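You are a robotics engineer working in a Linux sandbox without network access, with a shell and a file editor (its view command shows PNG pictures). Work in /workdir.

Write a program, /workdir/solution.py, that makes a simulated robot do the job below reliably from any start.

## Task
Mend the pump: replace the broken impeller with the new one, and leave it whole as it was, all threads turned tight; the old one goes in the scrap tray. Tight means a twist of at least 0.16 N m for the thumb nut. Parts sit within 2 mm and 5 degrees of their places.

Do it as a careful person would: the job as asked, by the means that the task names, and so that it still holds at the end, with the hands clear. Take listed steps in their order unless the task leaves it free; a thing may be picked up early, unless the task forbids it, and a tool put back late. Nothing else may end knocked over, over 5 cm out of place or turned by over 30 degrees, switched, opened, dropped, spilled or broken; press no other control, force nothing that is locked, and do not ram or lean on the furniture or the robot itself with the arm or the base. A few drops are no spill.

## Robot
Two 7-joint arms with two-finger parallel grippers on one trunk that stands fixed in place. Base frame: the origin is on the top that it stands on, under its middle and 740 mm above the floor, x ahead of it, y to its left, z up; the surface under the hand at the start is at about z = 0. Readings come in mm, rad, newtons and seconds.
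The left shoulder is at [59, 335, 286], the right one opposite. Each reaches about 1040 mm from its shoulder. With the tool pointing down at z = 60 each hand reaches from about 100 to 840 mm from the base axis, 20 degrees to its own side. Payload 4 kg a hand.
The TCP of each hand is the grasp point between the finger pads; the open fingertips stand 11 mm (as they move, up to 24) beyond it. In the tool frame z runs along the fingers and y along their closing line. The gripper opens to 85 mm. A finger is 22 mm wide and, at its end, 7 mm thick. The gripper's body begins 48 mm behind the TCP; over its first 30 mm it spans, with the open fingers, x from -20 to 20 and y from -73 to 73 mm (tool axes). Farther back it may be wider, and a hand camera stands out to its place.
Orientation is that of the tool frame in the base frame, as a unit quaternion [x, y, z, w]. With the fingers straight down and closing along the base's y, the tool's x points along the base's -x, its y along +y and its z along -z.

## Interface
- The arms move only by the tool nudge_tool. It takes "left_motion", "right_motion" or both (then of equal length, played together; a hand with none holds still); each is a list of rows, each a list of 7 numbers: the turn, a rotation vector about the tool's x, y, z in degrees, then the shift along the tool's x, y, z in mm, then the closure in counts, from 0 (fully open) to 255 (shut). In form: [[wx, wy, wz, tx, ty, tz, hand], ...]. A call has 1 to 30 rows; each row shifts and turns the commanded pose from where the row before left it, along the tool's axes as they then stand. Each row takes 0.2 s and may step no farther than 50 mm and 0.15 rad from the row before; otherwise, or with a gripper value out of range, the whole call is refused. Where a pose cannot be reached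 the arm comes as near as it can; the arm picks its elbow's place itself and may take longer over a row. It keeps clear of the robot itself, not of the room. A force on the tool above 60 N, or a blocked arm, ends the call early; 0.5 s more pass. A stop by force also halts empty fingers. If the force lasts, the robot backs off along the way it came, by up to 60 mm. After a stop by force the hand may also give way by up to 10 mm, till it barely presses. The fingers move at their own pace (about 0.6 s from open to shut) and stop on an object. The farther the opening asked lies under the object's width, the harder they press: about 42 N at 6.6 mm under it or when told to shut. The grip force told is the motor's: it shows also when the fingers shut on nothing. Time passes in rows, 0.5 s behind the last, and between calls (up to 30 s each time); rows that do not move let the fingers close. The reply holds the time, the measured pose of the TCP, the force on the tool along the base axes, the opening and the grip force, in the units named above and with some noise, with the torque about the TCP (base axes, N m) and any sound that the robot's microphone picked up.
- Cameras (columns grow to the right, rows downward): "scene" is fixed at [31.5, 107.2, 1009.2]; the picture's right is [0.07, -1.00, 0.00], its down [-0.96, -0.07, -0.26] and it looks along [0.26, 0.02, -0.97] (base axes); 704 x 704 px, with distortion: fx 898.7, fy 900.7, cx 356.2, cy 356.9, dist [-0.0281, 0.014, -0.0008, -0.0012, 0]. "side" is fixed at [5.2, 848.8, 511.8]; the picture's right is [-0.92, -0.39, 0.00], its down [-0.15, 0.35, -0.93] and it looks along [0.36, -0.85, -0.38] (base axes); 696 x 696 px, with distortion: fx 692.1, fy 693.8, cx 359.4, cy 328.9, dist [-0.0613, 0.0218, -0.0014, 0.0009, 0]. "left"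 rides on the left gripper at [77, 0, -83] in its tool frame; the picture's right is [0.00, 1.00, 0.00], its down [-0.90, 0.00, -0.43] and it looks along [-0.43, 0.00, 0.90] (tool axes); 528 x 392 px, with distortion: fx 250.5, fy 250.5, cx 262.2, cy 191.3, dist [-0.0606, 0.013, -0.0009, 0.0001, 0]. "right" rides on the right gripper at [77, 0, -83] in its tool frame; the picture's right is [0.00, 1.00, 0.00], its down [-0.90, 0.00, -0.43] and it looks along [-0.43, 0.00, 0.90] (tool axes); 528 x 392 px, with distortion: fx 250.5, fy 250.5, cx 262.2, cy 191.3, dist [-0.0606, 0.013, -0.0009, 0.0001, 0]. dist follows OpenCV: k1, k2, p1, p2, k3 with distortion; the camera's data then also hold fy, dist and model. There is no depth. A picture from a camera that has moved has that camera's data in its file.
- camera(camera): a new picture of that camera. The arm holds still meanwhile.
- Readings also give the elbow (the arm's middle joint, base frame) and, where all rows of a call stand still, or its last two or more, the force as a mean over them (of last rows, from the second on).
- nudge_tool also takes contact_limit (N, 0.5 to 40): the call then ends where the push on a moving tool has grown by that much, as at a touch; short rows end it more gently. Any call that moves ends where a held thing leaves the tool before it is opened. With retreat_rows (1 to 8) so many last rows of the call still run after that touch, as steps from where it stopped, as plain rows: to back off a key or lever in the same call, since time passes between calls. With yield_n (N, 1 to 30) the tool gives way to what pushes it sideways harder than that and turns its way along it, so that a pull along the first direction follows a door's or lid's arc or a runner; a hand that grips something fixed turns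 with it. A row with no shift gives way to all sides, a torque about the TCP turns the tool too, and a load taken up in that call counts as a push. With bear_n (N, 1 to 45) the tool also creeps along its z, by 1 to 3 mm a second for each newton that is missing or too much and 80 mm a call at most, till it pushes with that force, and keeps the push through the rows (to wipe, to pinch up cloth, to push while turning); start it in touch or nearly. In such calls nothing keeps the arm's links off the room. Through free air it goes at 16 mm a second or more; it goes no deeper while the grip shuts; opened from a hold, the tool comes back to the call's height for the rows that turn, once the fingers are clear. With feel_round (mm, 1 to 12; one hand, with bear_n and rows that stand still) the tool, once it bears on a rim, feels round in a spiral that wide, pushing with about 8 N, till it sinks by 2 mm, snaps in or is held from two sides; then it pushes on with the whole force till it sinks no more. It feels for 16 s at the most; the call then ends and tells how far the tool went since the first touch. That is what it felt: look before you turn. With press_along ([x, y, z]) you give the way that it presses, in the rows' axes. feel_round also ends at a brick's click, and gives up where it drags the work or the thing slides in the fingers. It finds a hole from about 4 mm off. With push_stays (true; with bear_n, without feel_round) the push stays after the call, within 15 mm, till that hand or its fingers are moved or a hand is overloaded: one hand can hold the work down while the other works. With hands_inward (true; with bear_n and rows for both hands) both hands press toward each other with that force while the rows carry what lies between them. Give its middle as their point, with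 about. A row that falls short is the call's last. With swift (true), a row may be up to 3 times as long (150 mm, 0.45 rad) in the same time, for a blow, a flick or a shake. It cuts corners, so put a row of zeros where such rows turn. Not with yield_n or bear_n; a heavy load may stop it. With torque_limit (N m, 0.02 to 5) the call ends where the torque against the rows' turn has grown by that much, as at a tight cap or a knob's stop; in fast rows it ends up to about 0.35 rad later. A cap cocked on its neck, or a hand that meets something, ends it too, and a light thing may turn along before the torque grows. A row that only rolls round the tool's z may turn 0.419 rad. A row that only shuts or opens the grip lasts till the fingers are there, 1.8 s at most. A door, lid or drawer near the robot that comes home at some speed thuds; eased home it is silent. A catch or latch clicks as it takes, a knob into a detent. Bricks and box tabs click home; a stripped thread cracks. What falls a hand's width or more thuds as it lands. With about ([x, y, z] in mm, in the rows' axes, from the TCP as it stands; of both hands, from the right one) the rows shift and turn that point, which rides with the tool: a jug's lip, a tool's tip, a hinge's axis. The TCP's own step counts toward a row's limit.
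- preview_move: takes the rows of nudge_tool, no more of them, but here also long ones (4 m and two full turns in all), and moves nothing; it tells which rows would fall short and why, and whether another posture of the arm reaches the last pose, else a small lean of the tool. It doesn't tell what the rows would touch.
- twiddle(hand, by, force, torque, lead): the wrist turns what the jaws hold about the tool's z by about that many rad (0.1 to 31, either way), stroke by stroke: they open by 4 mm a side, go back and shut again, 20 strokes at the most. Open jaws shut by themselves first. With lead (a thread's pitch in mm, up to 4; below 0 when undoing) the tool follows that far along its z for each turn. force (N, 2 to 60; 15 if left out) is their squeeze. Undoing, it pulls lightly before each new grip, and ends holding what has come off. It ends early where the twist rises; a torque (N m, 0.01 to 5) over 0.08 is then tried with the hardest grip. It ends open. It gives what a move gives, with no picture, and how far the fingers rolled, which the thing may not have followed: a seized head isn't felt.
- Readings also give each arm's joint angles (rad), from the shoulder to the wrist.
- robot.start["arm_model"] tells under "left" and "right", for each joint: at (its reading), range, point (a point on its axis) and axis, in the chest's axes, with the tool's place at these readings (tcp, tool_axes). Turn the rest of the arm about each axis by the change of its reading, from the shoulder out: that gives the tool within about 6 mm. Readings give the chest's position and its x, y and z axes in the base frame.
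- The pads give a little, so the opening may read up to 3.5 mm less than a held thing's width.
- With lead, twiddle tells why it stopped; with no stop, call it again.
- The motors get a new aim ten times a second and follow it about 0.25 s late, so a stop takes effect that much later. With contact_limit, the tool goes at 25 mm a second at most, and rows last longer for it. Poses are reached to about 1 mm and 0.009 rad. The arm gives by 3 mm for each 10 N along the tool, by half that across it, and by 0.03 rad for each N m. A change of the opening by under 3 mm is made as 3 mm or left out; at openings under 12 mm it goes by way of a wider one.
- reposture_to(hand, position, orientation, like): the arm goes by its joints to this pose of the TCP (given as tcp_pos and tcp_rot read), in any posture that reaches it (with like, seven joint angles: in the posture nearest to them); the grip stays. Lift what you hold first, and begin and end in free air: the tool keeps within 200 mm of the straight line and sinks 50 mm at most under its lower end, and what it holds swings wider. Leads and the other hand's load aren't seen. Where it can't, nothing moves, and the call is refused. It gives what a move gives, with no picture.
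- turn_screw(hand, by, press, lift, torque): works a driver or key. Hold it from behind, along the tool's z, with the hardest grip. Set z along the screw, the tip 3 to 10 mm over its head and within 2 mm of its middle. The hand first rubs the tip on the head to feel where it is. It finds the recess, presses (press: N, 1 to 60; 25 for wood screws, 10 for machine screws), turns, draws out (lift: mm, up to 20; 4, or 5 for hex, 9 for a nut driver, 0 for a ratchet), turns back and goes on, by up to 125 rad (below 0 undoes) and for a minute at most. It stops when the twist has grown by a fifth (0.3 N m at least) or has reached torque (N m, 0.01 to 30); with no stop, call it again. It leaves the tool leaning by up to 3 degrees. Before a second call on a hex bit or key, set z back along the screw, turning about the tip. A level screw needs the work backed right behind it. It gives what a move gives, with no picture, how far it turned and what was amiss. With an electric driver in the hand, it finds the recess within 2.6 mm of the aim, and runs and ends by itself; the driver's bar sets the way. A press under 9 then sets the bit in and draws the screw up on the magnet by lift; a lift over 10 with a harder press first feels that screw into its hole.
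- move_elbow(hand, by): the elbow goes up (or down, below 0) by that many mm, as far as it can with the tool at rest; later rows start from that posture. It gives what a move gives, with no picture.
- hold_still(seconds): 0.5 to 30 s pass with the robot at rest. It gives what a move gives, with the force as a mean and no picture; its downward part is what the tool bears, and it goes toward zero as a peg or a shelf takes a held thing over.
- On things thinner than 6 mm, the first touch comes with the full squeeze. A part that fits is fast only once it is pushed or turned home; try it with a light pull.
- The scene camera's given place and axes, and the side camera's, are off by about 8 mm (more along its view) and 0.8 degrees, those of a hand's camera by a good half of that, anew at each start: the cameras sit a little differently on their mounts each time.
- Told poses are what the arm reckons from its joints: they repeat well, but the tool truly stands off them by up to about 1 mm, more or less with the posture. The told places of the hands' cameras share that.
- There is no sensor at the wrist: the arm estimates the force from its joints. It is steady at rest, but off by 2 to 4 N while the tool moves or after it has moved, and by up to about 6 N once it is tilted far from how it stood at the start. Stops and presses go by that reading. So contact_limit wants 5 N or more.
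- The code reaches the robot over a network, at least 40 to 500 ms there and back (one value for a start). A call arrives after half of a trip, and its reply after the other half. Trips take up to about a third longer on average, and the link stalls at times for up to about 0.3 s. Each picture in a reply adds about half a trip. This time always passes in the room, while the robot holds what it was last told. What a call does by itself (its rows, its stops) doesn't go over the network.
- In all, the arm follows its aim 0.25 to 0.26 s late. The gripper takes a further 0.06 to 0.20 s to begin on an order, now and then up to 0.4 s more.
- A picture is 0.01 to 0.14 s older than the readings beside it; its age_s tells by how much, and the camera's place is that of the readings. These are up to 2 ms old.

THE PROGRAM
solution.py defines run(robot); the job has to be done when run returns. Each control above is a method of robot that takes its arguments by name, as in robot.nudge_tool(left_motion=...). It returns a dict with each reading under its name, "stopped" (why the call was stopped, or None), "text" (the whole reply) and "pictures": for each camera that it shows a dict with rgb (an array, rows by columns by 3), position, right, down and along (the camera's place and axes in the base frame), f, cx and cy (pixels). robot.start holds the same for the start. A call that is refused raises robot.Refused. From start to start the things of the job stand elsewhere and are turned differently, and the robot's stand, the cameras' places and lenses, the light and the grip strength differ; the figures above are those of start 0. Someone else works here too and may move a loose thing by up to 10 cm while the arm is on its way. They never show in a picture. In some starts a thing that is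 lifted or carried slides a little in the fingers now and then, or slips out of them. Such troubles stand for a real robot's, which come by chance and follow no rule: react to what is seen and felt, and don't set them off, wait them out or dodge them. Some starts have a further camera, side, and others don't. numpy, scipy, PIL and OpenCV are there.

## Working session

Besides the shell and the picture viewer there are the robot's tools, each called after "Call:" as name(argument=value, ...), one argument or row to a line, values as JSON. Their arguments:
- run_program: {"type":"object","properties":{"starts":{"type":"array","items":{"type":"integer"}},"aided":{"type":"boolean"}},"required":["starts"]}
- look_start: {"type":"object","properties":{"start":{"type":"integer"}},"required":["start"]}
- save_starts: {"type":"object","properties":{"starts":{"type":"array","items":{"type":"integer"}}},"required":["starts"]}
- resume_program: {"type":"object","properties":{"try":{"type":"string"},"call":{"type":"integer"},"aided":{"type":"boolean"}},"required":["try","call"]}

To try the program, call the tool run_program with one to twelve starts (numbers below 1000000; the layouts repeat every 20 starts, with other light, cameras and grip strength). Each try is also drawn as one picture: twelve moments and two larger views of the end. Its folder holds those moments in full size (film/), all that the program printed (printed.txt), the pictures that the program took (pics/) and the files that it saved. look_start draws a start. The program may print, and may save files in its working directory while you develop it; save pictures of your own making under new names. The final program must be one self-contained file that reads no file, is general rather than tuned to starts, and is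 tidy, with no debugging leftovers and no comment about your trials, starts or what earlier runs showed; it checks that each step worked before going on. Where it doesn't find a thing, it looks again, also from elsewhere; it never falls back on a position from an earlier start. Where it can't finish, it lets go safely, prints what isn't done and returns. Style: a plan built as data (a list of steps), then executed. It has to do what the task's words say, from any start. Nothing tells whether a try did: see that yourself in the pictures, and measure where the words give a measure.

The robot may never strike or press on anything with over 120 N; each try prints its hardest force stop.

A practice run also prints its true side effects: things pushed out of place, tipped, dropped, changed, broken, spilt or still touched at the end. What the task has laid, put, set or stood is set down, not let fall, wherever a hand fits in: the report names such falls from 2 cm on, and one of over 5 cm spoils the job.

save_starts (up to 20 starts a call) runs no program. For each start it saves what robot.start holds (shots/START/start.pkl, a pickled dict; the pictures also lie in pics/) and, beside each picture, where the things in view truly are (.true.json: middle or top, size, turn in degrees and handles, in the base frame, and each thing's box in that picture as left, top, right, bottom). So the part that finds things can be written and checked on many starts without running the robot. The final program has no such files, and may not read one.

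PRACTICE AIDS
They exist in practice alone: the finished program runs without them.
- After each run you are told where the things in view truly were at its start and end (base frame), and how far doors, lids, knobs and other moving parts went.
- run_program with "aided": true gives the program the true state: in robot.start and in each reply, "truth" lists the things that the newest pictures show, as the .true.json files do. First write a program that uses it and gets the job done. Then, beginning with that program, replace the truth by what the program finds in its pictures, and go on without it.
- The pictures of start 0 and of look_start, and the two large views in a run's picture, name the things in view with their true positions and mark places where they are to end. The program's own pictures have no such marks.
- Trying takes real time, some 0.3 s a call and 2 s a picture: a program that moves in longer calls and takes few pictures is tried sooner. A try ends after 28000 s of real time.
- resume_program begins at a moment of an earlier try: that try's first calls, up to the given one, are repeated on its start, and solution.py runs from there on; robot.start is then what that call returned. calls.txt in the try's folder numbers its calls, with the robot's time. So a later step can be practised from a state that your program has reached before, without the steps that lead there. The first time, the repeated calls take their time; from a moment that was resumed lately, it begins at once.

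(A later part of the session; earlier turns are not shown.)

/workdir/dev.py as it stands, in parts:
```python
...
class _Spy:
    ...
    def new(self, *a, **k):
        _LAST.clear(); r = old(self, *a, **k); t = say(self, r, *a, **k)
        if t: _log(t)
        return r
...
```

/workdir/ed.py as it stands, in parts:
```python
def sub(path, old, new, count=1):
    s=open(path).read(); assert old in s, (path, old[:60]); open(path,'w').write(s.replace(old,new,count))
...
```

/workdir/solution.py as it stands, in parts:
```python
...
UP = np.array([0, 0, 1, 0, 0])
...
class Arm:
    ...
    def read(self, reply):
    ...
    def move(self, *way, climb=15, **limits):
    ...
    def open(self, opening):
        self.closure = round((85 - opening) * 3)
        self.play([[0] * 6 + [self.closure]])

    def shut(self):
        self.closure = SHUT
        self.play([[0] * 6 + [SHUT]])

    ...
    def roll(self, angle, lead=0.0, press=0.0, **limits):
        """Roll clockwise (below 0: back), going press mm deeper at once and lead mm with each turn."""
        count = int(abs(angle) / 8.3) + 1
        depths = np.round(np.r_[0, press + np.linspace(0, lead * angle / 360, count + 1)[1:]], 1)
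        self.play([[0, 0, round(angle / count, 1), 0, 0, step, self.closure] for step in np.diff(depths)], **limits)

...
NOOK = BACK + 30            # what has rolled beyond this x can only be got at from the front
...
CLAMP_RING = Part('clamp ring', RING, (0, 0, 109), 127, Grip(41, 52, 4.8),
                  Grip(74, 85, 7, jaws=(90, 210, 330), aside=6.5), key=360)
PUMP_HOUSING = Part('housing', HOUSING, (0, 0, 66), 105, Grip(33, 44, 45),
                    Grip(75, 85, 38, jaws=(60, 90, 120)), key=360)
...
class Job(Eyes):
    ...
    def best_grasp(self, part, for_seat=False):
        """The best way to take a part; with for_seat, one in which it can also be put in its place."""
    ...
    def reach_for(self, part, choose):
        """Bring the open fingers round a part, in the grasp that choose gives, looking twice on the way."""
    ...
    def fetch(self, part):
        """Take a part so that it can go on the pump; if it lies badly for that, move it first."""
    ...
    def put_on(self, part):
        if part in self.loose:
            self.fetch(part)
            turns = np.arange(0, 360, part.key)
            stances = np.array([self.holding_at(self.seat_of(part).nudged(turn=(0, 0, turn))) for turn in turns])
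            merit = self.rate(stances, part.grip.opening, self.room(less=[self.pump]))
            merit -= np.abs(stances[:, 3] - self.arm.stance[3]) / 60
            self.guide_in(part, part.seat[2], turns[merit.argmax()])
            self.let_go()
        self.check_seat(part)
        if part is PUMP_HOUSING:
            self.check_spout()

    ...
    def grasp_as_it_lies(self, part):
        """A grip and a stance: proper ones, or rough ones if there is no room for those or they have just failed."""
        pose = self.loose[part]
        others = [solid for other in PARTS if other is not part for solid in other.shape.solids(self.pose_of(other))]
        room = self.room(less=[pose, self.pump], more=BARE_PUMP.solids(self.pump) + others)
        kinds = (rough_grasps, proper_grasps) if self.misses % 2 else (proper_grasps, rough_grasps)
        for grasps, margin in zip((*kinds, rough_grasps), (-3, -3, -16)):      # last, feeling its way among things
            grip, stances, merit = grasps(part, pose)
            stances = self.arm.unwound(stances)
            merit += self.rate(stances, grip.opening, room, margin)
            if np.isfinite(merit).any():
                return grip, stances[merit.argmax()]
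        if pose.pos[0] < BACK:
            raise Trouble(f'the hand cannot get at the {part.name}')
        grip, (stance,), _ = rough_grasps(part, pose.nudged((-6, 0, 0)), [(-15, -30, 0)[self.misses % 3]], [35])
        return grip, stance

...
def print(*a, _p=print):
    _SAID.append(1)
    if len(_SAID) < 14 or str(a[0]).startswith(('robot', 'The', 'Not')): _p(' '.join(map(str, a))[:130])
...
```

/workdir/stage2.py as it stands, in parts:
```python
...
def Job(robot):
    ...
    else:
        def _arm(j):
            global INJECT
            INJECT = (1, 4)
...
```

```bash
cd /workdir; cat src/a_head.py src/b_shapes.py src/e_arm.py; cat mk.sh ed.py
```

```text
"""Mend the pump: strip it, scrap the broken impeller, fit the new one, rebuild and tighten it.

The right arm does the work. Things are found and measured by fitting their outlines to the
pictures of its hand camera. Lengths are in mm and angles in degrees unless said otherwise.
"""
from contextlib import suppress
from copy import copy
from dataclasses import dataclass, field
from itertools import chain, islice, product

import cv2
import numpy as np
from scipy import ndimage
from scipy.spatial.transform import Rotation


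class Trouble(Exception):
    """A step did not work."""


# ---------------------------------------------------------------- geometry

def rot(axis, degrees):
    return Rotation.from_euler(axis, degrees, degrees=True).as_matrix()


def wrap(angle, period=360.0):
    return (angle + period / 2) % period - period / 2


def ramp(value, low, high):
    return np.clip((value - low) / (high - low), 0.0, 1.0)


class Pose:
    """A position and a set of axes."""

    def __init__(self, pos=(0, 0, 0), axes=None, yaw=0.0):
        self.pos = np.array(pos, float)
        self.axes = rot('z', yaw) if axes is None else np.array(axes, float)

    def __call__(self, points):
        return np.asarray(points, float) @ self.axes.T + self.pos

    def __mul__(self, other):
        return Pose(self(other.pos), self.axes @ other.axes)

    def inverse(self):
        return Pose(-self.axes.T @ self.pos, self.axes.T)

    def nudged(self, shift=(0, 0, 0), turn=(0, 0, 0)):
        """Shifted along, and turned about, the outer frame's axes."""
        turned = Rotation.from_rotvec(turn, degrees=True).as_matrix() @ self.axes
        return Pose(self.pos + shift, turned)

    @property
    def xy(self):
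        return self.pos[:2]

    @property
    def yaw(self):
        return np.degrees(np.arctan2(self.axes[1, 0], self.axes[0, 0]))


def circle(radius, z, at=(0, 0), count=36):
    angles = np.linspace(0, 2 * np.pi, count, endpoint=False)
    return np.c_[at[0] + radius * np.cos(angles), at[1] + radius * np.sin(angles), np.full(count, z)]


def cylinder(radius, low, high, at=(0, 0)):
    return np.r_[circle(radius, low, at), circle(radius, high, at)]


def prism(corners, low, high):
    return np.array([[x, y, z] for z in (low, high) for x, y in corners], float)


def box(xs, ys, zs):
    return prism([(x, y) for x in xs for y in ys], *zs)


def around(points, angles):
    return [points @ rot('z', angle).T for angle in angles]


# ---------------------------------------------------------------- what things look like

@dataclass(eq=False)
class Shape:
    colour: str
    pieces: list                                 # convex solids, as their corners
    holes: list = field(default_factory=list)    # rims of dark holes, as (x, y, z, radius)
    foot_holes: list = field(default_factory=list)   # those that are seen from below
    covers: list = field(default_factory=list)   # solids that hide part of the outline
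    period: float = 0.0                          # turn after which it looks the same; 0 if round

    def solids(self, pose):
        return [pose(solid) for solid in self.pieces + self.covers]

    @property
    def middle(self):
        return self.pieces[0].mean(axis=0)

    def span(self, pose):
        """The heights of its lowest and its highest corner at this pose."""
        heights = np.concatenate(self.solids(pose))[:, 2]
        return heights.min(), heights.max()

    def least_turned(self, pose, before):
        """The pose that looks like this one and is turned least from an earlier one."""
        change = pose.axes.T @ before.axes
        turn = np.degrees(np.arctan2(change[1, 0] - change[0, 1], change[0, 0] + change[1, 1]))
        return pose * Pose(yaw=turn - (self.period and wrap(turn, self.period)))


# The pump's frame: the origin is on the table under its shaft, and x runs along the spout.
STUD_ANGLES = (60, 180, 300)
STUDS = [rot('z', angle) @ [51, 0, 0] for angle in STUD_ANGLES]
SPOUT = cylinder(11, 30, 70) @ rot('y', 90).T + [0, 0, 12]
EAR = prism([(30, -13.6), (56, -8.3), (60, -4), (60, 4), (56, 8.3), (30, 13.6)], 1.5, 3.3)
VANES = around(box((-22.8, 22.8), (-1.1, 1.1), (0, 14.8)), (0, 60, 120))

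NUT = Shape('yellow', [cylinder(11.6, 8.8, 20.6), cylinder(7, 0, 8.8)], [(0, 0, 20.6, 3.1)], [(0, 0, 0, 3.1)])
CAP = Shape('red', [np.r_[cylinder(7.9, 0, 11), circle(7.4, 12.2)]], foot_holes=[(0, 0, 0, 3.1)])
TRAP = Shape('green', [cylinder(28.9, 0, 38.8)], [(0, 0, 38.8, 13.7)])
HOUSING = Shape('white', [cylinder(37.6, 0, 40.6), cylinder(16.2, 40.6, 60.6), SPOUT],
                [(0, 0, 60.6, 13.3)], period=360)
HOUSING_MOUTH = Shape('white', [cylinder(16.2, 59.6, 60.6)], HOUSING.holes)
RING = Shape('white', [cylinder(36.8, 1.5, 3.3), cylinder(20.5, 3.3, 14.7)] + around(EAR, STUD_ANGLES),
             [(0, 0, 14.7, 17.6)] + [(x, y, 3.2, 3.7) for x, y, _ in STUDS],
             [(0, 0, 1.5, 17.6)] + [(x, y, 1.5, 3.7) for x, y, _ in STUDS], period=120)
IMPELLER = Shape('blue', [cylinder(22.9, 0, 2.2)] + VANES, [(0, 0, 15.7, 3.1)], [(0, 0, 0, 3.1)], period=60)
BROKEN_IMPELLER = Shape('tan', [cylinder(22.9, 0, 2.2), cylinder(8, 0, 15.7)], [(0, 0, 15.7, 3.1)], [(0, 0, 0, 3.1)])
TRAY = Shape('yellow', [np.concatenate([np.r_[circle(9.3, 0, (x, y)), circle(11.5, 21.5, (x, y))]
                                        for x in (-31, 31) for y in (-36.2, 36.2)])], period=180)
TRAY_WALLS = Shape('yellow', around(box((39, 42.5), (-47.7, 47.7), (0, 21.5)), (0, 180))
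                   + around(box((-42.5, 42.5), (44.2, 47.7), (0, 21.5)), (0, 180)))
BOARD = Shape('wood', [box((-84.7, 84.7), (-69.8, 69.8), (4, 22))], period=180,
              covers=[cylinder(42, 18, 112), SPOUT + [0, 0, 66], box((-32, 32), (-62, -20), (18, 55))]
              + [cylinder(13, 60, 140, stud) for stud in STUDS])
BARE_PUMP = Shape('wood', BOARD.pieces + [cylinder(42, 18, 66), BOARD.covers[2]]
                  + [cylinder(5, 60, 126, stud) for stud in STUDS])
THREE_NUTS = Shape('yellow', [cylinder(11.6, 121.8, 133.6, stud) for stud in STUDS],
                   [(x, y, 133.6, 3.1) for x, y, _ in STUDS], period=120)


def fingertip(opening):
    """How far the fingertips stand beyond the TCP at this opening."""
    return 10.8 + 0.925 * (np.sqrt(57.15 ** 2 - (37.6 - (85 - opening) / 2) ** 2) - 43.04)


def finger_solids(opening):
    """The fingers and their links as convex solids in the tool frame."""
    tip, half = fingertip(opening), opening / 2
    pad = box((-11, 11), (half, half + 8), (tip - 38, tip))
    knuckle = np.r_[box((-14, 14), (half + 6, half + 17), (tip - 19, tip - 19)),
                    box((-14, 14), (half + 3, half + 34), (tip - 56, tip - 50))]
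    link = np.r_[box((-19, 19), (half + 10, half + 40), (tip - 60, tip - 45)),
                 box((-19, 19), (8, 66), (-75, -75))]
    palm = box((-22, 22), (-45, 45), (-75, -55))
    return [solid * [1, side, 1] for solid in (pad, knuckle, link) for side in (1, -1)] + [palm]


# ---------------------------------------------------------------- the arm
# A stance is the TCP's x, y and z, the tool's yaw, and its lean about the fingers' closing line.

UP = np.array([0, 0, 1, 0, 0])
SHUT = 255
PITCH = 1.0


def attitude(yaw, lean):
    """The tool's axes. At yaw 0 the fingers close along y, and the camera is on the robot's side."""
    turn = Rotation.from_euler('ZY', np.stack([yaw, -lean], axis=-1), degrees=True)
    return turn.as_matrix() @ np.diag([-1.0, 1.0, -1.0])


def stance_of(tool):
    yaw = np.degrees(np.arctan2(-tool.axes[0, 1], tool.axes[1, 1]))
    ahead, _, up = tool.axes[:, 2] @ rot('z', yaw)
    return np.r_[tool.pos, yaw, np.degrees(np.arctan2(ahead, -up))]


def tool_of(stance):
    return Pose(stance[:3], attitude(*stance[3:]))


def backward(stance):
    """The change of a stance that draws the hand back along its fingers by 1 mm."""
    return np.r_[-attitude(*stance[3:])[:, 2], 0, 0]


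def between(way, climb=15):
    """Stances along a way, one for each row."""
    stances = []
    for start, end in zip(way, way[1:]):
        change = end - start
        count = max(np.linalg.norm(change[:2]) / 40, abs(change[2]) / climb, np.linalg.norm(change[3:]) / 8)
        stances.extend(np.linspace(start, end, int(count) + 2)[1:])
    return np.array(stances)


class Arm:
    def __init__(self, robot, side):
        self.robot, self.side, self.closure = robot, side, 0
        self.outward = 1 if side == 'left' else -1
        joints = robot.start['arm_model'][side]
        self.shoulder = np.add(robot.start['chest position'], joints['point'][1])
        self.rest = np.r_[self.shoulder[:2] + (210, 105 * self.outward), 410, 120 * self.outward, 0]
        self.read(robot.start)

    def read(self, reply):
        axes = Rotation.from_quat(reply[f'{self.side}_tcp_rot']).as_matrix()
        self.tool = Pose(reply[f'{self.side}_tcp_pos'], axes)
        self.stance = self.unwound(stance_of(self.tool))
        self.width = reply[f'{self.side}_grip_width']
        self.wound_up = abs(reply[f'{self.side}_joint angles'][0]) > 2.2
        self.stopped = reply['stopped'] or ''
        self.gripping = self.closure == SHUT and self.width > 8 and 'left the tool' not in self.stopped

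    def heading(self, stances):
        return np.degrees(np.arctan2(stances[..., 1] - self.shoulder[1], stances[..., 0] - self.shoulder[0]))

    def wrist_roll(self, stances):
        """The hand's yaw against the arm's heading, from the middle of the wrist's range."""
        return stances[..., 3] - self.heading(stances) - 154 * self.outward

    def unwound(self, stances):
        """The same stances, each with its yaw counted within the wrist's range."""
        stances = np.array(stances, float)
        stances[..., 3] -= 360 * np.round(self.wrist_roll(stances) / 360)
        return stances

    def reaches(self, stances):
        wrists = stances[:, :3] - 310 * attitude(stances[:, 3], stances[:, 4])[..., 2]
        stretch = np.linalg.norm(wrists - self.shoulder, axis=1)
        from_other_arm = np.linalg.norm(wrists[:, :2] - self.shoulder[:2] * (1, -1), axis=1)
        return (stretch > 266) & (stretch < 715) & (from_other_arm > 150) & (np.abs(self.wrist_roll(stances)) < 146)

    def play(self, rows, **limits):
        motion = [[float(value) for value in row] for row in rows]
        self.read(self.robot.nudge_tool(**{f'{self.side}_motion': motion}, **limits))
        if self.closure == SHUT and not self.gripping:
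            raise Trouble('the fingers are empty')
        if self.stopped and not limits:
            raise Trouble(self.stopped)

    def move(self, *way, climb=15, **limits):
        stances = between([self.stance, *way], climb)
        for first in range(0, len(stances), 30):
            tool, rows = self.tool, []
            for stance in stances[first:first + 30]:
                step = tool.inverse() * tool_of(stance)
                shift = np.round(step.pos, 1)
                turn = np.round(Rotation.from_matrix(step.axes).as_rotvec(degrees=True), 1)
                rows.append([*turn, *shift, self.closure])
                tool = tool * Pose().nudged(shift, turn)
            self.play(rows, **limits)
            if self.stopped:
                return
            if np.linalg.norm(self.tool.pos - tool.pos) > 12:
                raise Trouble('the arm falls short')

    def settle(self, goal):
        """Go to a stance close by, as exactly as the arm can."""
        for _ in range(4):
            self.move(goal, climb=5)
            error = np.abs(self.stance - goal)
            if np.hypot(*error[:2]) < 0.35 and error[2] < 1 and error[3:].max() < 0.4:
                return
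        if error.max() > 3:
            raise Trouble('the arm falls short')

    def lower(self, goal, push=6, climb=2):
        """Go down until there, or until something is felt twice; tells how far above the goal that is."""
        for _ in range(4):
            before = self.stance[2]
            self.move(goal, climb=climb, contact_limit=push)
            if not self.stopped or before - self.stance[2] < 1:
                break
        return self.stance[2] - goal[2]

    def swing(self, stance):
        """Rise as far as the arm will; then go by the joints to a stance high in the air, elbow up."""
        stance = self.unwound(stance)
        with suppress(Trouble):
            self.move(self.stance + UP * (stance[2] - self.stance[2]), climb=25)
        heading, roll = (-self.outward * np.radians([self.heading(stance), self.wrist_roll(stance)])).tolist()
        try:
            self.read(self.robot.reposture_to(
                hand=self.side, position=stance[:3].tolist(), like=[heading, 0.25, 0, 1.4, 0, 1.5, roll + 0.4],
                orientation=Rotation.from_matrix(tool_of(stance).axes).as_quat().tolist()))
        except self.robot.Refused:
            self.move(stance)

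    def draw_back(self):
        """Draw the open hand back along its fingers, and take it to its rest."""
        self.move(self.stance + 70 * backward(self.stance))
        try:
            self.move(self.rest, climb=25)
        except Trouble:
            self.swing(self.rest)

    def open(self, opening):
        self.closure = round((85 - opening) * 3)
        self.play([[0] * 6 + [self.closure]])

    def shut(self):
        self.closure = SHUT
        self.play([[0] * 6 + [SHUT]])

    def snatch(self):
        """Shut the fingers while the hand is already on its way up."""
        steps = [(0.5, self.closure)] * 2 + [(0.5, SHUT)] * 5 + [(2, SHUT)] * 2
        self.closure = SHUT
        self.play([[0, 0, 0, 0, 0, -step, closure] for step, closure in steps])

    def roll(self, angle, lead=0.0, press=0.0, **limits):
        """Roll clockwise (below 0: back), going press mm deeper at once and lead mm with each turn."""
        count = int(abs(angle) / 8.3) + 1
        depths = np.round(np.r_[0, press + np.linspace(0, lead * angle / 360, count + 1)[1:]], 1)
        self.play([[0, 0, round(angle / count, 1), 0, 0, step, self.closure] for step in np.diff(depths)], **limits)

    def twiddle(self, angle, torque):
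        """Turn clockwise by this angle at most, and let go. Tells whether the torque was reached."""
        self.read(self.robot.twiddle(hand=self.side, by=float(np.radians(angle)), lead=PITCH, force=25, torque=torque))
        self.closure, self.gripping = round((85 - self.width) * 3), False
        return 'rose to the torque' in self.stopped


#!/bin/bash
# mk.sh [dev] [extra line]
cd /workdir; cat src/[a-i]_*.py > solution.py
if [ "$1" = dev ]; then cat dev.py >> solution.py; [ -n "$2" ] && echo "$2" >> solution.py; fi
python -c "import ast;ast.parse(open('/workdir/solution.py').read())" && wc -l solution.py
def sub(path, old, new, count=1):
    s=open(path).read(); assert old in s, (path, old[:60]); open(path,'w').write(s.replace(old,new,count))
def cut(path, start, end, new):
    s=open(path).read(); a=s.index(start); b=s.index(end,a) if end else len(s); open(path,'w').write(s[:a]+new+s[b:])
A,B,C,D,E,F,G,H,I=['src/'+n+'.py' for n in 'a_head b_shapes c_view d_fit e_arm f_room g_job h_hands i_plan'.split()]
```

```bash
cd /workdir; python - <<'E'
from ed import *
sub(H, """        kinds = (rough_grasps, proper_grasps) if self.misses % 2 else (proper_grasps, rough_grasps)
        for grasps, margin in zip((*kinds, rough_grasps), (-3, -3, -16)):      # last, feeling its way among things
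""", """        kinds = [(proper_grasps, -3), (rough_grasps, -3)]
        if self.misses % 2:
            kinds.reverse()
        if pose.pos[0] < NOOK:
            kinds.append((rough_grasps, -16))       # feeling its way among things
        for grasps, margin in kinds:
""")
sub(H, """        if part in self.loose:
            self.fetch(part)
            turns =""", """        if part in self.loose:
            if part is CLAMP_RING:
                self.put_on(PUMP_HOUSING)           # a ring that slipped may have knocked it round
            self.fetch(part)
            turns =""")
s=open('stage2.py').read()
s=s[:s.index("        def _arm(j):")]+'''        def _turn(j):
            j.reach_for(PUMP_HOUSING, lambda: j.best_grasp(PUMP_HOUSING, True)); j.arm.shut(); j.arm.roll(9); j.arm.open(44); j.arm.move(j.arm.stance + UP * 50); print('TURNED')
        ring = [s for s in PLAN if s[0].endswith('clamp ring')]
        PLAN = PLAN[:6] + [ring[0], ('turn', _turn), ring[1]]
    return j
'''
open('stage2.py','w').write(s)
E
./mk.sh dev && cat stage2.py >> solution.py && python -m py_compile solution.py && awk 'length>120' src/*.py; tail -20 solution.py
```

```text
1888 solution.py
    arm.lower(b + UP * 22, push=10, climb=5); arm.lower(np.r_[arm.stance[:2], b[2:]] - UP * 3 * (1 - topple)); arm.open(33)
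    arm.move(arm.stance + UP * 22, out, climb=6)
    j.loose[nut] = Pose([380, y + 40, 0]); _log('STAGED nut')
def _rec(j):
    for _ in range(5):
        if attempt(j.robot, 'put things right', j.recover, NUTS[0]): print('RECOVERED'); return
    print('NOT RECOVERED'); j.free_hands(); j.stand_clear(); j.look_down((420, -150), 320, -180)
_Job2 = Job
def Job(robot):
    global PLAN, INJECT
    j = _Job2(robot); p = [t for t in robot.start['truth'] if 'motor' in t['name']][0]
    case = min(_CASES.items(), key=lambda c: np.abs(np.subtract(c[0], p['centre'][:2])).sum())[1]
    print('case', case)
    if case: PLAN = PLAN[:4] + [('stage', _stage_nut, case), ('recover', _rec), ('look', lambda j: j.look_down((400, -100), 330, -20))]
    else:
        def _turn(j):
            j.reach_for(PUMP_HOUSING, lambda: j.best_grasp(PUMP_HOUSING, True)); j.arm.shut(); j.arm.roll(9); j.arm.open(44); j.arm.move(j.arm.stance + UP * 50); print('TURNED')
        ring = [s for s in PLAN if s[0].endswith('clamp ring')]
        PLAN = PLAN[:6] + [ring[0], ('turn', _turn), ring[1]]
    return j
```

Call:
run_program(
  starts=[5,7,6,18,0],
  aided=true,
)

```text
start 5: the program ran to its end; ended at 522 s after 204 calls; force stops 0; side effects: wheel leaflet was pushed out of place; picture: runs/076_start5/film.png
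truly, at the start (base frame, mm): pump motor middle [205.0, -52.0, 61.0], turned -125.0 degrees; new impeller middle [364.0, 153.0, 8.0], turned 129.0 degrees; coin trap middle [205.0, -52.0, 86.0], turned -125.0 degrees; pump housing middle [195.0, -66.0, 97.0], turned -125.0 degrees; clamp ring middle [211.0, -43.0, 116.0], turned -125.0 degrees; lock cap middle [205.0, -52.0, 94.0], turned -125.0 degrees; thumb nut middle [226.0, -99.0, 123.0], turned -125.0 degrees; thumb nut middle [234.0, -11.0, 123.0], turned -125.0 degrees; thumb nut middle [154.0, -47.0, 123.0], turned -125.0 degrees; broken impeller middle [205.0, -52.0, 79.0], turned -125.0 degrees; scrap tray top [242.0, 147.0, 4.0], turned -17.0 degrees; wheel stand middle [531.0, -310.0, 50.0], turned 0.0 degrees; pointer post middle [450.0, -430.0, 30.0], turned 0.0 degrees; wheel disc middle [290.0, -295.0, 16.0], turned 14.0 degrees; pointer nut middle [580.0, -430.0, 10.0], turned 0.0 degrees; pointer middle [325.0, -430.0, 5.0], turned 6.0 degrees
truly, at the end (base frame, mm): pump motor middle [205.0, -53.0, 61.0], turned -126.0 degrees; new impeller middle [364.0, 153.0, 8.0], turned 129.0 degrees; coin trap middle [205.0, -53.0, 86.0], turned -126.0 degrees; pump housing middle [195.0, -67.0, 97.0], turned -126.0 degrees; clamp ring middle [212.0, -44.0, 117.0], turned -126.0 degrees; lock cap middle [205.0, -53.0, 94.0], turned -126.0 degrees; thumb nut middle [330.0, -111.0, 11.0], turned -26.0 degrees; thumb nut middle [235.0, -12.0, 123.0], turned -126.0 degrees; thumb nut middle [154.0, -48.0, 123.0], turned -126.0 degrees; broken impeller middle [205.0, -53.0, 79.0], turned -126.0 degrees; scrap tray top [242.0, 147.0, 4.0], turned -17.0 degrees; wheel disc middle [290.0, -295.0, 16.0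], turned 14.0 degrees; wheel stand middle [531.0, -310.0, 50.0], turned 0.0 degrees; medium tier middle [253.0, 420.0, 13.0], turned -90.0 degrees; prize wheel leaflet middle [720.0, -60.0, 133.0], turned -3.0 degrees; large tier middle [400.0, 410.0, 13.0], turned -90.0 degrees
case (528, -75, -20, 0)
RECOVERED
The pump is mended.
robot 521 s, real 312 s, cpu 32, calls 204, pictures 49

start 7: the program ran to its end; ended at 710 s after 306 calls; force stops 0; side effects: wheel leaflet was pushed out of place; picture: runs/076_start7/film.png
truly, at the start (base frame, mm): pump motor middle [187.0, -55.0, 61.0], turned -85.0 degrees; new impeller middle [264.0, -204.0, 8.0], turned 101.0 degrees; pump housing middle [189.0, -72.0, 97.0], turned -85.0 degrees; clamp ring middle [186.0, -44.0, 116.0], turned -85.0 degrees; lock cap middle [187.0, -55.0, 94.0], turned -85.0 degrees; thumb nut middle [234.0, -77.0, 123.0], turned -85.0 degrees; thumb nut middle [183.0, -5.0, 123.0], turned -85.0 degrees; thumb nut middle [146.0, -85.0, 123.0], turned -85.0 degrees; broken impeller middle [187.0, -55.0, 79.0], turned -85.0 degrees; scrap tray top [345.0, 28.0, 4.0], turned -90.0 degrees; pump leaflet middle [589.0, 140.0, 133.0], turned -90.0 degrees; crown middle [415.0, 190.0, 9.0], turned -90.0 degrees; scrap tray middle [345.0, 28.0, 11.0], turned -90.0 degrees; small tier middle [310.0, 195.0, 12.0], turned -90.0 degrees; wheel disc middle [290.0, -395.0, 16.0], turned 14.0 degrees; large tier middle [400.0, 310.0, 13.0], turned -90.0 degrees
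truly, at the end (base frame, mm): pump motor middle [188.0, -55.0, 61.0], turned -85.0 degrees; new impeller middle [264.0, -204.0, 8.0], turned 101.0 degrees; pump housing middle [190.0, -72.0, 97.0], turned -85.0 degrees; clamp ring middle [187.0, -44.0, 117.0], turned -85.0 degrees; lock cap middle [188.0, -55.0, 94.0], turned -85.0 degrees; thumb nut middle [606.0, -209.0, 15.0], turned 114.0 degrees; thumb nut middle [183.0, -4.0, 123.0], turned -85.0 degrees; thumb nut middle [146.0, -85.0, 123.0], turned -85.0 degrees; broken impeller middle [188.0, -55.0, 79.0], turned -85.0 degrees; scrap tray top [345.0, 28.0, 4.0], turned -90.0 degrees; scrap tray middle [345.0, 28.0, 11.0], turned -90.0 degrees; pump leaflet middle [582.0, 148.0, 133.0], turned -92.0 degrees; fountain base middle [337.0, 490.0, 40.0], turned -90.0 degrees; auger middle [230.0, 640.0, 79.0], turned -70.0 degrees; medium tier middle [253.0, 320.0, 13.0], turned -90.0 degrees; auger nut middle [215.0, 570.0, 12.0], turned -90.0 degrees
case (497, -222, -45, 0)
476 Could not put things right: the fingers are empty
529 Could not put things right: the fingers are empty
581 Could not put things right: the fingers are empty
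638 Could not put things right: the fingers are empty
683 Could not put things right: the fingers are empty
NOT RECOVERED
The pump is mended.
robot 710 s, real 402 s, cpu 44, calls 306, pictures 67

start 6: the program ran to its end; ended at 545 s after 212 calls; force stops 0; side effects: none; picture: runs/076_start6/film.png
truly, at the start (base frame, mm): pump motor middle [171.0, -6.0, 61.0], turned -120.0 degrees; new impeller middle [312.0, -222.0, 8.0], turned 69.0 degrees; pump housing middle [162.0, -20.0, 97.0], turned -120.0 degrees; clamp ring middle [176.0, 4.0, 116.0], turned -120.0 degrees; lock cap middle [171.0, -6.0, 94.0], turned -120.0 degrees; thumb nut middle [196.0, -50.0, 123.0], turned -120.0 degrees; thumb nut middle [196.0, 38.0, 123.0], turned -120.0 degrees; thumb nut middle [120.0, -6.0, 123.0], turned -120.0 degrees; broken impeller middle [171.0, -6.0, 79.0], turned -120.0 degrees; scrap tray top [351.0, 55.0, 4.0], turned 81.0 degrees; pump leaflet middle [589.0, 140.0, 133.0], turned -90.0 degrees; small tier middle [310.0, 195.0, 12.0], turned -90.0 degrees; crown middle [415.0, 190.0, 9.0], turned -90.0 degrees; scrap tray middle [351.0, 55.0, 11.0], turned 81.0 degrees; switch knob middle [220.0, 215.0, 9.0], turned -20.0 degrees; large tier middle [400.0, 310.0, 13.0], turned -90.0 degrees
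truly, at the end (base frame, mm): pump motor middle [171.0, -6.0, 61.0], turned -120.0 degrees; new impeller middle [312.0, -222.0, 8.0], turned 69.0 degrees; pump housing middle [163.0, -21.0, 97.0], turned -120.0 degrees; clamp ring middle [177.0, 4.0, 117.0], turned -120.0 degrees; lock cap middle [171.0, -6.0, 94.0], turned -120.0 degrees; thumb nut middle [301.0, -40.0, 11.0], turned -72.0 degrees; thumb nut middle [196.0, 38.0, 123.0], turned -120.0 degrees; thumb nut middle [120.0, -7.0, 123.0], turned -120.0 degrees; broken impeller middle [171.0, -6.0, 79.0], turned -120.0 degrees; scrap tray top [351.0, 55.0, 4.0], turned 81.0 degrees; scrap tray middle [351.0, 55.0, 11.0], turned 81.0 degrees; pump leaflet middle [589.0, 140.0, 133.0], turned -90.0 degrees; prize wheel leaflet middle [685.0, -193.0, 133.0], turned 1.0 degrees; fountain base middle [338.0, 490.0, 40.0], turned -90.0 degrees; auger middle [230.0, 640.0, 79.0], turned -70.0 degrees; medium tier middle [253.0, 320.0, 13.0], turned -90.0 degrees
case (510, -190, -30, 1)
RECOVERED
The pump is mended.
robot 545 s, real 318 s, cpu 25, calls 212, pictures 38

start 18: the program ran to its end; ended at 798 s after 365 calls; force stops 0; side effects: none; picture: runs/076_start18/film.png
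truly, at the start (base frame, mm): pump motor middle [227.0, -100.0, 61.0], turned -63.0 degrees; new impeller middle [391.0, 120.0, 8.0], turned -86.0 degrees; coin trap middle [227.0, -100.0, 86.0], turned -63.0 degrees; pump housing middle [235.0, -115.0, 97.0], turned -63.0 degrees; clamp ring middle [222.0, -90.0, 116.0], turned -63.0 degrees; lock cap middle [227.0, -100.0, 94.0], turned -63.0 degrees; thumb nut middle [278.0, -103.0, 123.0], turned -63.0 degrees; thumb nut middle [204.0, -55.0, 123.0], turned -63.0 degrees; thumb nut middle [199.0, -143.0, 123.0], turned -63.0 degrees; broken impeller middle [227.0, -100.0, 79.0], turned -63.0 degrees; scrap tray top [262.0, 91.0, 4.0], turned -86.0 degrees; pointer post middle [450.0, -530.0, 30.0], turned 0.0 degrees; wheel stand middle [531.0, -410.0, 50.0], turned 0.0 degrees; pump leaflet middle [589.0, 140.0, 133.0], turned -90.0 degrees; pointer middle [325.0, -530.0, 5.0], turned 6.0 degrees; wheel disc middle [290.0, -395.0, 16.0], turned 14.0 degrees
truly, at the end (base frame, mm): pump motor middle [227.0, -101.0, 61.0], turned -63.0 degrees; new impeller middle [391.0, 120.0, 8.0], turned -86.0 degrees; coin trap middle [227.0, -101.0, 86.0], turned -63.0 degrees; pump housing middle [235.0, -115.0, 97.0], turned -63.0 degrees; clamp ring middle [223.0, -91.0, 117.0], turned -63.0 degrees; lock cap middle [227.0, -101.0, 94.0], turned -63.0 degrees; thumb nut middle [340.0, -39.0, 11.0], turned 38.0 degrees; thumb nut middle [320.0, 11.0, 11.0], turned 45.0 degrees; thumb nut middle [171.0, 31.0, 11.0], turned 112.0 degrees; broken impeller middle [227.0, -101.0, 79.0], turned -63.0 degrees; scrap tray top [262.0, 91.0, 4.0], turned -86.0 degrees; scrap tray middle [262.0, 91.0, 11.0], turned -86.0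 degrees; wheel disc middle [290.0, -395.0, 16.0], turned 14.0 degrees; small tier middle [310.0, 195.0, 12.0], turned -90.0 degrees; switch knob middle [220.0, 215.0, 9.0], turned -20.0 degrees; fountain base middle [337.0, 490.0, 40.0], turned -90.0 degrees
case None
TURNED
654 Could not put on the clamp ring: the spout does not point as it did
The pump is mended.
robot 798 s, real 528 s, cpu 28, calls 365, pictures 68

start 0: the program ran to its end; ended at 828 s after 366 calls; force stops 0; side effects: none; picture: runs/076_start0/film.png
truly, at the start (base frame, mm): pump motor middle [275.0, 33.0, 61.0], turned -75.0 degrees; new impeller middle [408.0, -134.0, 8.0], turned -175.0 degrees; coin trap middle [275.0, 33.0, 86.0], turned -75.0 degrees; pump housing middle [279.0, 17.0, 97.0], turned -75.0 degrees; clamp ring middle [272.0, 44.0, 116.0], turned -75.0 degrees; lock cap middle [275.0, 33.0, 94.0], turned -75.0 degrees; thumb nut middle [324.0, 20.0, 123.0], turned -75.0 degrees; thumb nut middle [262.0, 83.0, 123.0], turned -75.0 degrees; thumb nut middle [239.0, -3.0, 123.0], turned -75.0 degrees; broken impeller middle [275.0, 33.0, 79.0], turned -75.0 degrees; scrap tray top [285.0, 196.0, 4.0], turned -89.0 degrees; pump leaflet middle [589.0, 240.0, 133.0], turned -90.0 degrees; crown middle [415.0, 290.0, 9.0], turned -90.0 degrees; small tier middle [310.0, 295.0, 12.0], turned -90.0 degrees; scrap tray middle [285.0, 196.0, 11.0], turned -89.0 degrees; large tier middle [400.0, 410.0, 13.0], turned -90.0 degrees
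truly, at the end (base frame, mm): pump motor middle [275.0, 33.0, 61.0], turned -75.0 degrees; new impeller middle [408.0, -134.0, 8.0], turned -175.0 degrees; coin trap middle [275.0, 33.0, 86.0], turned -75.0 degrees; pump housing middle [279.0, 17.0, 97.0], turned -75.0 degrees; clamp ring middle [271.0, 45.0, 117.0], turned -76.0 degrees; lock cap middle [275.0, 33.0, 94.0], turned -75.0 degrees; thumb nut middle [391.0, 91.0, 11.0], turned 30.0 degrees; thumb nut middle [171.0, 130.0, 11.0], turned 59.0 degrees; thumb nut middle [171.0, -60.0, 11.0], turned 31.0 degrees; broken impeller middle [274.0, 33.0, 79.0], turned -75.0 degrees; scrap tray top [285.0, 196.0, 4.0], turned -89.0 degrees; scrap tray middle [285.0, 196.0, 11.0], turned -89.0 degrees; small tier middle [310.0, 295.0, 12.0], turned -90.0 degrees; switch knob middle [220.0, 315.0, 9.0], turned -20.0 degrees; crown middle [415.0, 290.0, 9.0], turned -90.0 degrees; wheel disc middle [290.0, -295.0, 16.0], turned 14.0 degrees
case None
TURNED
676 Could not put on the clamp ring: the spout does not point as it did
The pump is mended.
robot 828 s, real 561 s, cpu 27, calls 366, pictures 68
```

```bash
cd /workdir; ls runs/076_start5 runs/076_start5/pics | head -70; grep -n "STAGED" -r runs/076_start5/*.txt runs/076_start5/*.log 2>/dev/null; cat sh.sh; cat dev.py | head -70
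```

```text
runs/076_start5:
calls.txt
film
film.png
meta.pkl
pics
printed.txt
solution.py
state_0000.pkl
state_0004.pkl
state_0018.pkl
state_0092.pkl
state_0113.pkl
state_0201.pkl
trace.txt

runs/076_start5/pics:
000_left.json
000_left.png
000_right.json
000_right.png
000_scene.json
000_scene.png
000_side.json
000_side.png
008_right.json
008_right.png
011_right.json
011_right.png
013_right.json
013_right.png
016_right.json
016_right.png
018_right.json
018_right.png
021_right.json
021_right.png
023_right.json
023_right.png
028_right.json
028_right.png
032_right.json
032_right.png
077_right.json
077_right.png
106_right.json
106_right.png
108_right.json
108_right.png
110_right.json
110_right.png
115_right.json
115_right.png
119_right.json
119_right.png
120_right.json
120_right.png
149_right.json
149_right.png
151_right.json
151_right.png
154_right.json
154_right.png
156_right.json
156_right.png
158_right.json
158_right.png
160_right.json
160_right.png
163_right.json
runs/076_start5/trace.txt:28:  292.6 #113  STAGED nut
#!/bin/bash
# sh.sh RUN from-call n-lines [width]
awk -v a=$2 '{n=substr($2,2)+0; if(n>=a) print}' runs/$1/trace.txt | sed -E 's/ +/ /g' | grep -v -E "None views|settle off|sight_pump|lift fit" | cut -d' ' -f3- | cut -c1-${4:-190} | head -$3


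# ======================= development tracing =======================
import pickle, sys, time, traceback, os
np.set_printoptions(precision=1, suppress=True, linewidth=200)
class _Spy:
    def __init__(s, robot): s.r = robot; s.start = robot.start; s.Refused = robot.Refused; s.last = robot.start; s.truth = robot.start.get('truth') or []; s.n = 0; s.pics = 0; s.clock = robot.start['clock']
    def __getattr__(s, name):
        def call(**k):
            o = _inject(s, name, k) or getattr(s.r, name)(**k); s.n += 1; s.clock = o.get('clock', s.clock)
            if name == 'camera': s.truth = o.get('truth') or []; s.pics += 1
            else:
                s.last = o
                heard = [l for l in o['text'].split('\n') if l.startswith('heard')]
                heard += [l[:170] for l in o['text'].split('\n') if 'out of reach' in l or 'short by' in l]
                if name == 'twiddle' or heard or (o['stopped'] and 'changed by as much' not in o['stopped']):
                    _log(f"  !{name} {heard or ''} {o['stopped']} rolled={o.get('fingers rolled')} p={np.array(o[_J.arm.side + '_tcp_pos'])} w={o[_J.arm.side + '_grip_width']} q={np.array(o[_J.arm.side + '_joint angles'])}")
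            return o
        return call
INJECT = 0; _CARRIES = [0]; _NATURAL = (142, 145, 152)
def _inject(s, name, k):
    j = _J
    if not (INJECT and name == 'nudge_tool' and j.held and 'right_motion' in k and len(k) == 1 and sys._getframe(4).f_code.co_name == 'travel' and len(k['right_motion']) > 8): return
    _CARRIES[0] += 1
    if _CARRIES[0] not in INJECT: return
    rows = k['right_motion']; n = np.random.randint(0, len(rows) - 4); wide = round((85 - min(j.arm.width + 14, 85)) * 3)
    s.r.nudge_tool(right_motion=rows[:n] + [r[:6] + [wide] for r in rows[n:n + 2]] + [[0] * 6 + [wide]] * 2)
    o = s.r.nudge_tool(right_motion=[[0, 0, 0, 0, 0, 0, SHUT]]); _log(f'DROP {j.held.name} at {np.array(o["right_tcp_pos"])}'); print('DROP', j.held.name)
    return o
_F = None; _S = None; _J = None; _META = []
def _log(t): _F.write(f'{_S.clock:7.1f} #{_S.n:<4d} {t}\n'); _F.flush()
_NAMES = {id(BOARD): 'pump motor', id(NUT): 'thumb nut', id(CAP): 'lock cap', id(TRAP): 'coin trap', id(HOUSING): 'pump housing', id(RING): 'clamp ring', id(IMPELLER): 'new impeller', id(BROKEN_IMPELLER): 'broken impeller', id(TRAY): 'scrap tray'}
def _true(shape, pose):
    c = []
    for t in _S.truth:
        if t['name'] == _NAMES.get(id(shape)) and 'centre' in t:
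            off = {id(HOUSING): 16.2, id(RING): 0}.get(id(shape), 0)
            p = np.array(t['centre'][:2], float) - rot('z', t['yaw'])[:2, 0] * off
            if shape is RING: p = p + rot('z', t['yaw'])[:2, 0] * 11.6
            c.append((np.linalg.norm(p - pose.xy), f"err={pose.xy - p} dyaw={wrap(pose.yaw - t['yaw'], shape.period or 360):.0f} z={t['foot_top_z'][0]:.0f} tilt={t['tilt']:.0f}"))
    return min(c)[1] if c else ''
_fit = fit
def fit(shapes, pose, views, *a, **k):
    f = _fit(shapes, pose, views, *a, **k); who = sys._getframe(1).f_code.co_name
    if who in ('sight_pump', 'take_hold', 'roll_back'):
        _log(f"    {who} {_NAMES[id(shapes[0])]} s={f.support:.2f} n={f.count} at={f.pose.pos} yaw={f.pose.yaw:.1f} d={f.pose.pos - pose.pos} {_true(shapes[0], f.pose)}")
    if who == 'housing_lifted': _log(f'    housing_lifted s={f.support:.2f} n={f.count}')
    if who == '<genexpr>': _LAST.append(f)
    if who in ('<listcomp>', 'pump_lifted') and shapes[0] is BOARD and len(a) > 1 and a[1] == (8, 4, 2): _log(f'      lift fit s={f.support:.2f} n={f.count} z={f.pose.pos[2]:.1f} up={f.pose.axes[:2, 2] * 57}')
    return f
_LAST = []
_settle_on = settle_on
def settle_on(shape, pose, view, window):
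    f = _settle_on(shape, pose, view, window); who = sys._getframe(1).f_code.co_name
    if who.startswith(('sight', 'check_spout')):
        _log(f"    {who} {_NAMES[id(shape)]} " + (f"s={f.support:.2f} n={f.count} at={f.pose.pos} d={f.pose.pos - pose.pos} {_true(shape, f.pose)}" if f else f'NONE {_true(shape, pose)}'))
    return f
def _after(cls, name, say):
    old = getattr(cls, name)
    def new(self, *a, **k):
        _LAST.clear(); r = old(self, *a, **k); t = say(self, r, *a, **k)
        if t: _log(t)
        return r
    setattr(cls, name, new)
def _look(j, v):
    _META.append(dict(n=_S.n, pos=j.arm.tool.pos, axes=j.arm.tool.axes, width=j.arm.width, truth=_S.truth, lens=j.lens.errors.copy(), mat=j.mat, who=sys._getframe(2).f_code.co_name,
                      held=j.held and j.held.name, hold=j.held and (j.hold.pos, j.hold.axes), pump=j.pump and (j.pump.pos, j.pump.yaw)))
_after(Eyes, 'look', _look)
_after(Eyes, 'seek', lambda j, r, name, shape, *a, **k: f'  SEEK {name} -> {r.pos} {_true(shape, r)}')
_after(Eyes, 'calibrate', lambda j, r, *a: f'  lens {j.lens.errors.round(2).tolist()} {_true(BOARD, j.pump)}')
```

View /workdir/runs/076_start5/film.png

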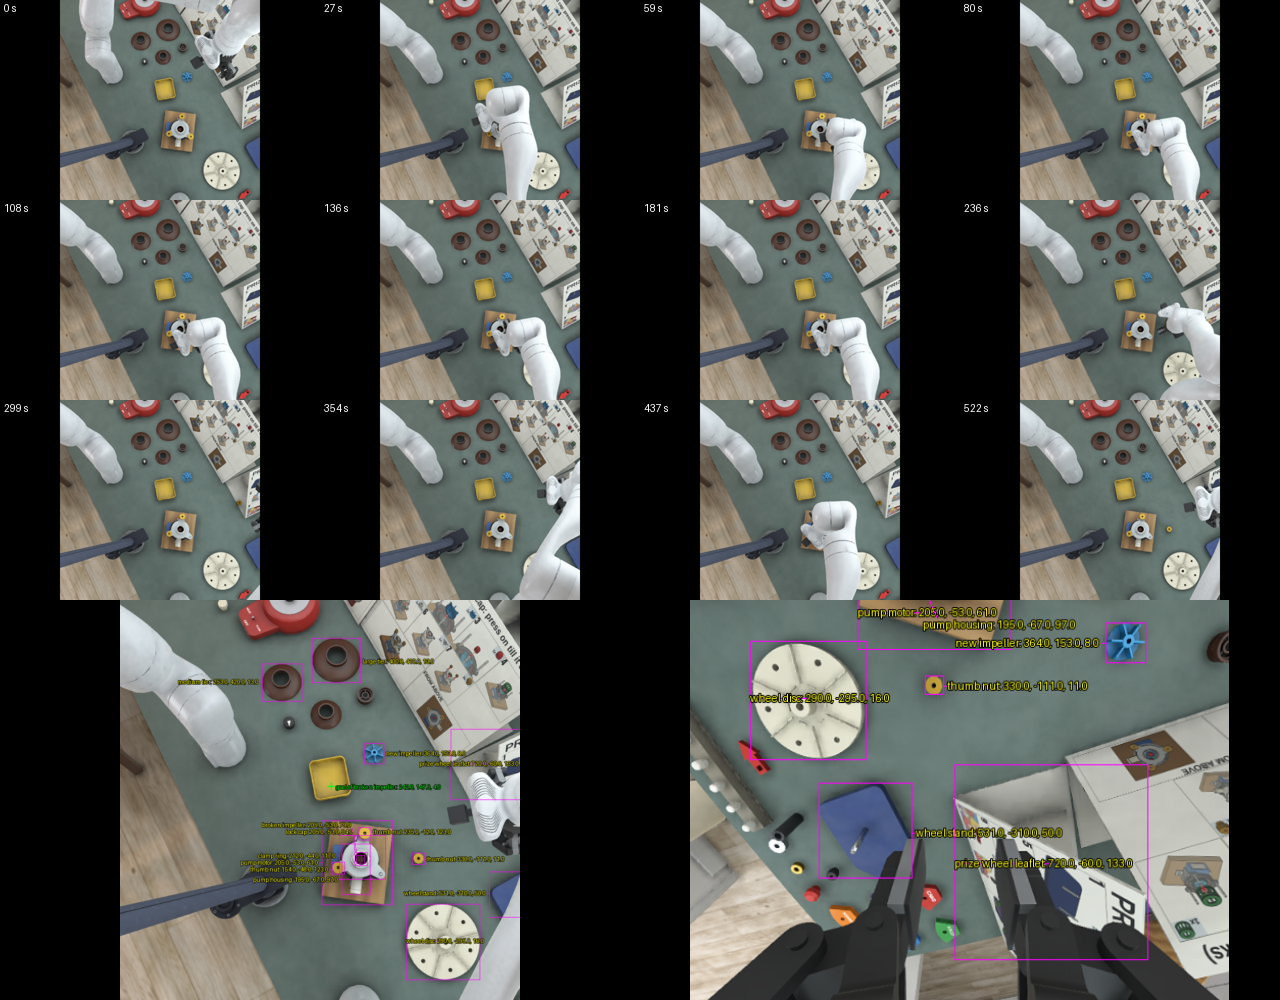

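```bash
cd /workdir; ls runs/076_start5/film runs/076_start7/film; python - <<'E'
from PIL import Image
import glob
rows=[]
for r in ('076_start5','076_start7'):
    f=sorted(glob.glob(f'runs/{r}/film/*.png'))[:12]
    ims=[Image.open(x).convert('RGB') for x in f[6:12]]
    w,h=ims[0].size
    rows.append([i.crop((int(w*.6),int(h*.2),w,int(h*.95))).resize((240,450)) for i in ims])
o=Image.new('RGB',(1440,900))
for y,r in enumerate(rows):
    for x,i in enumerate(r): o.paste(i,(240*x,450*y))
o.save('v/a.png')
E
grep -n STAGED runs/076_start7/trace.txt; ./sh.sh 076_start5 113 30 200
```

```text
runs/076_start5/film:
00_0s.png
01_27s.png
02_59s.png
03_80s.png
04_108s.png
05_136s.png
06_181s.png
07_236s.png
08_299s.png
09_354s.png
10_437s.png
11_522s.png

runs/076_start7/film:
00_0s.png
01_26s.png
02_59s.png
03_98s.png
04_124s.png
05_162s.png
06_215s.png
07_269s.png
08_346s.png
09_482s.png
10_602s.png
11_710s.png
28:  281.5 #112  STAGED nut
#113 STAGED nut
#113 == recover
#113 == put things right
#116 SWING right by free_hands
#122 ANYWAY thumb nut place=[380. -35. 14.7] s=0.00 n=0 at=[379.9 -46.5 14.7] tilt=90 yaw=90 low=3.1 TRUE [([514.0, -71.0, 14.0], 0), ([235.0, -12.0, 123.0], 0), ([154.0, -48.0, 123.0], 0)]
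#126 vote 0.118 [475. -35. 128.] views=2
#132 ANYWAY thumb nut place=[475. -35. 128.] s=0.16 n=31 at=[492. -26.7 139.5] tilt=137 yaw=60 low=116.6 TRUE [([514.0, -71.0, 14.0], 0), ([235.0, -12.0, 123.0], 0), ([154.0, -48.0, 123.0], 0)]
#135 vote 0.091 [430. -60. 128.] views=3
#141 ANYWAY thumb nut place=[430. -60. 128.] s=0.10 n=21 at=[458.6 -53.1 123.5] tilt=62 yaw=-146 low=117.3 TRUE [([514.0, -71.0, 14.0], 0), ([235.0, -12.0, 123.0], 0), ([154.0, -48.0, 123.0], 0)]
#144 vote 0.069 [480. -80. 128.] views=4
#150 ANYWAY thumb nut place=[480. -80. 128.] s=0.10 n=18 at=[503.5 -82.3 100.6] tilt=32 yaw=-179 low=96.8 TRUE [([514.0, -71.0, 14.0], 0), ([235.0, -12.0, 123.0], 0), ([154.0, -48.0, 123.0], 0)]
#153 vote 0.019 [240. -70. 38.] views=5
#155 vote 0.017 [ 215. -140. 26.] views=6
#157 vote 0.056 [ 455. -100. 116.] views=7
#163 ANYWAY thumb nut place=[ 455. -100. 116.] s=0.03 n=8 at=[446.7 -97. 107.6] tilt=47 yaw=-0 low=102.5 TRUE [([514.0, -71.0, 14.0], 0), ([235.0, -12.0, 123.0], 0), ([154.0, -48.0, 123.0], 0)]
#165 vote 0.018 [475. 155. 128.] views=8
#165 vote 0.362 [515. -70. 14.] views=8
#171 ANYWAY thumb nut place=[515. -70. 14.] s=0.99 n=171 at=[513. -72.2 3.5] tilt=1 yaw=1 low=3.4 TRUE [([514.0, -71.0, 14.0], 0), ([235.0, -12.0, 123.0], 0), ([154.0, -48.0, 123.0], 0)]
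#174 SEEK the pump -> [204.6 -54.2 0. ] err=[-0.4 -1.2] dyaw=0 z=0 tilt=0
#184 take_hold thumb nut s=0.60 n=36 at=[511.8 -74.1 3.5] yaw=0.0 d=[-1.2 -1.9 -0. ] err=[-1.2 -0.1] dyaw=-65 z=3 tilt=0
#184 HOLD thumb nut 1 hold=[ 5.8 -0.3 33.3] w=23.7 ff=40.1 stance=[497.9 -69.9 34. -15.5 35.3] q=[1.2 0.8 0.5 2. 1.1 0.2 0.9]
#190 lower short=5.6 off=[-0.4 -0.1] F=[-0.4 -0.2 -0.2]
#194 !nudge_tool ['right hand out of reach, approached as far as the arm can: row 10 (row 10: joint 6 at its end (1 is at the shoulder); short by 20.0 mm and 0.0 rad)'] None rolled=None p=[334.7 -95.5
#195 SWING right by free_hands
#201 ANYWAY thumb nut place=[ 329.6 -110.3 15.4] s=0.92 n=205 at=[ 330.2 -111.5 0.5] tilt=1 yaw=124 low=0.4 TRUE [([330.0, -111.0, 11.0], 0), ([235.0, -12.0, 123.0], 0), ([154.0, -48.0, 123.0], 0)]
#201 == look
```

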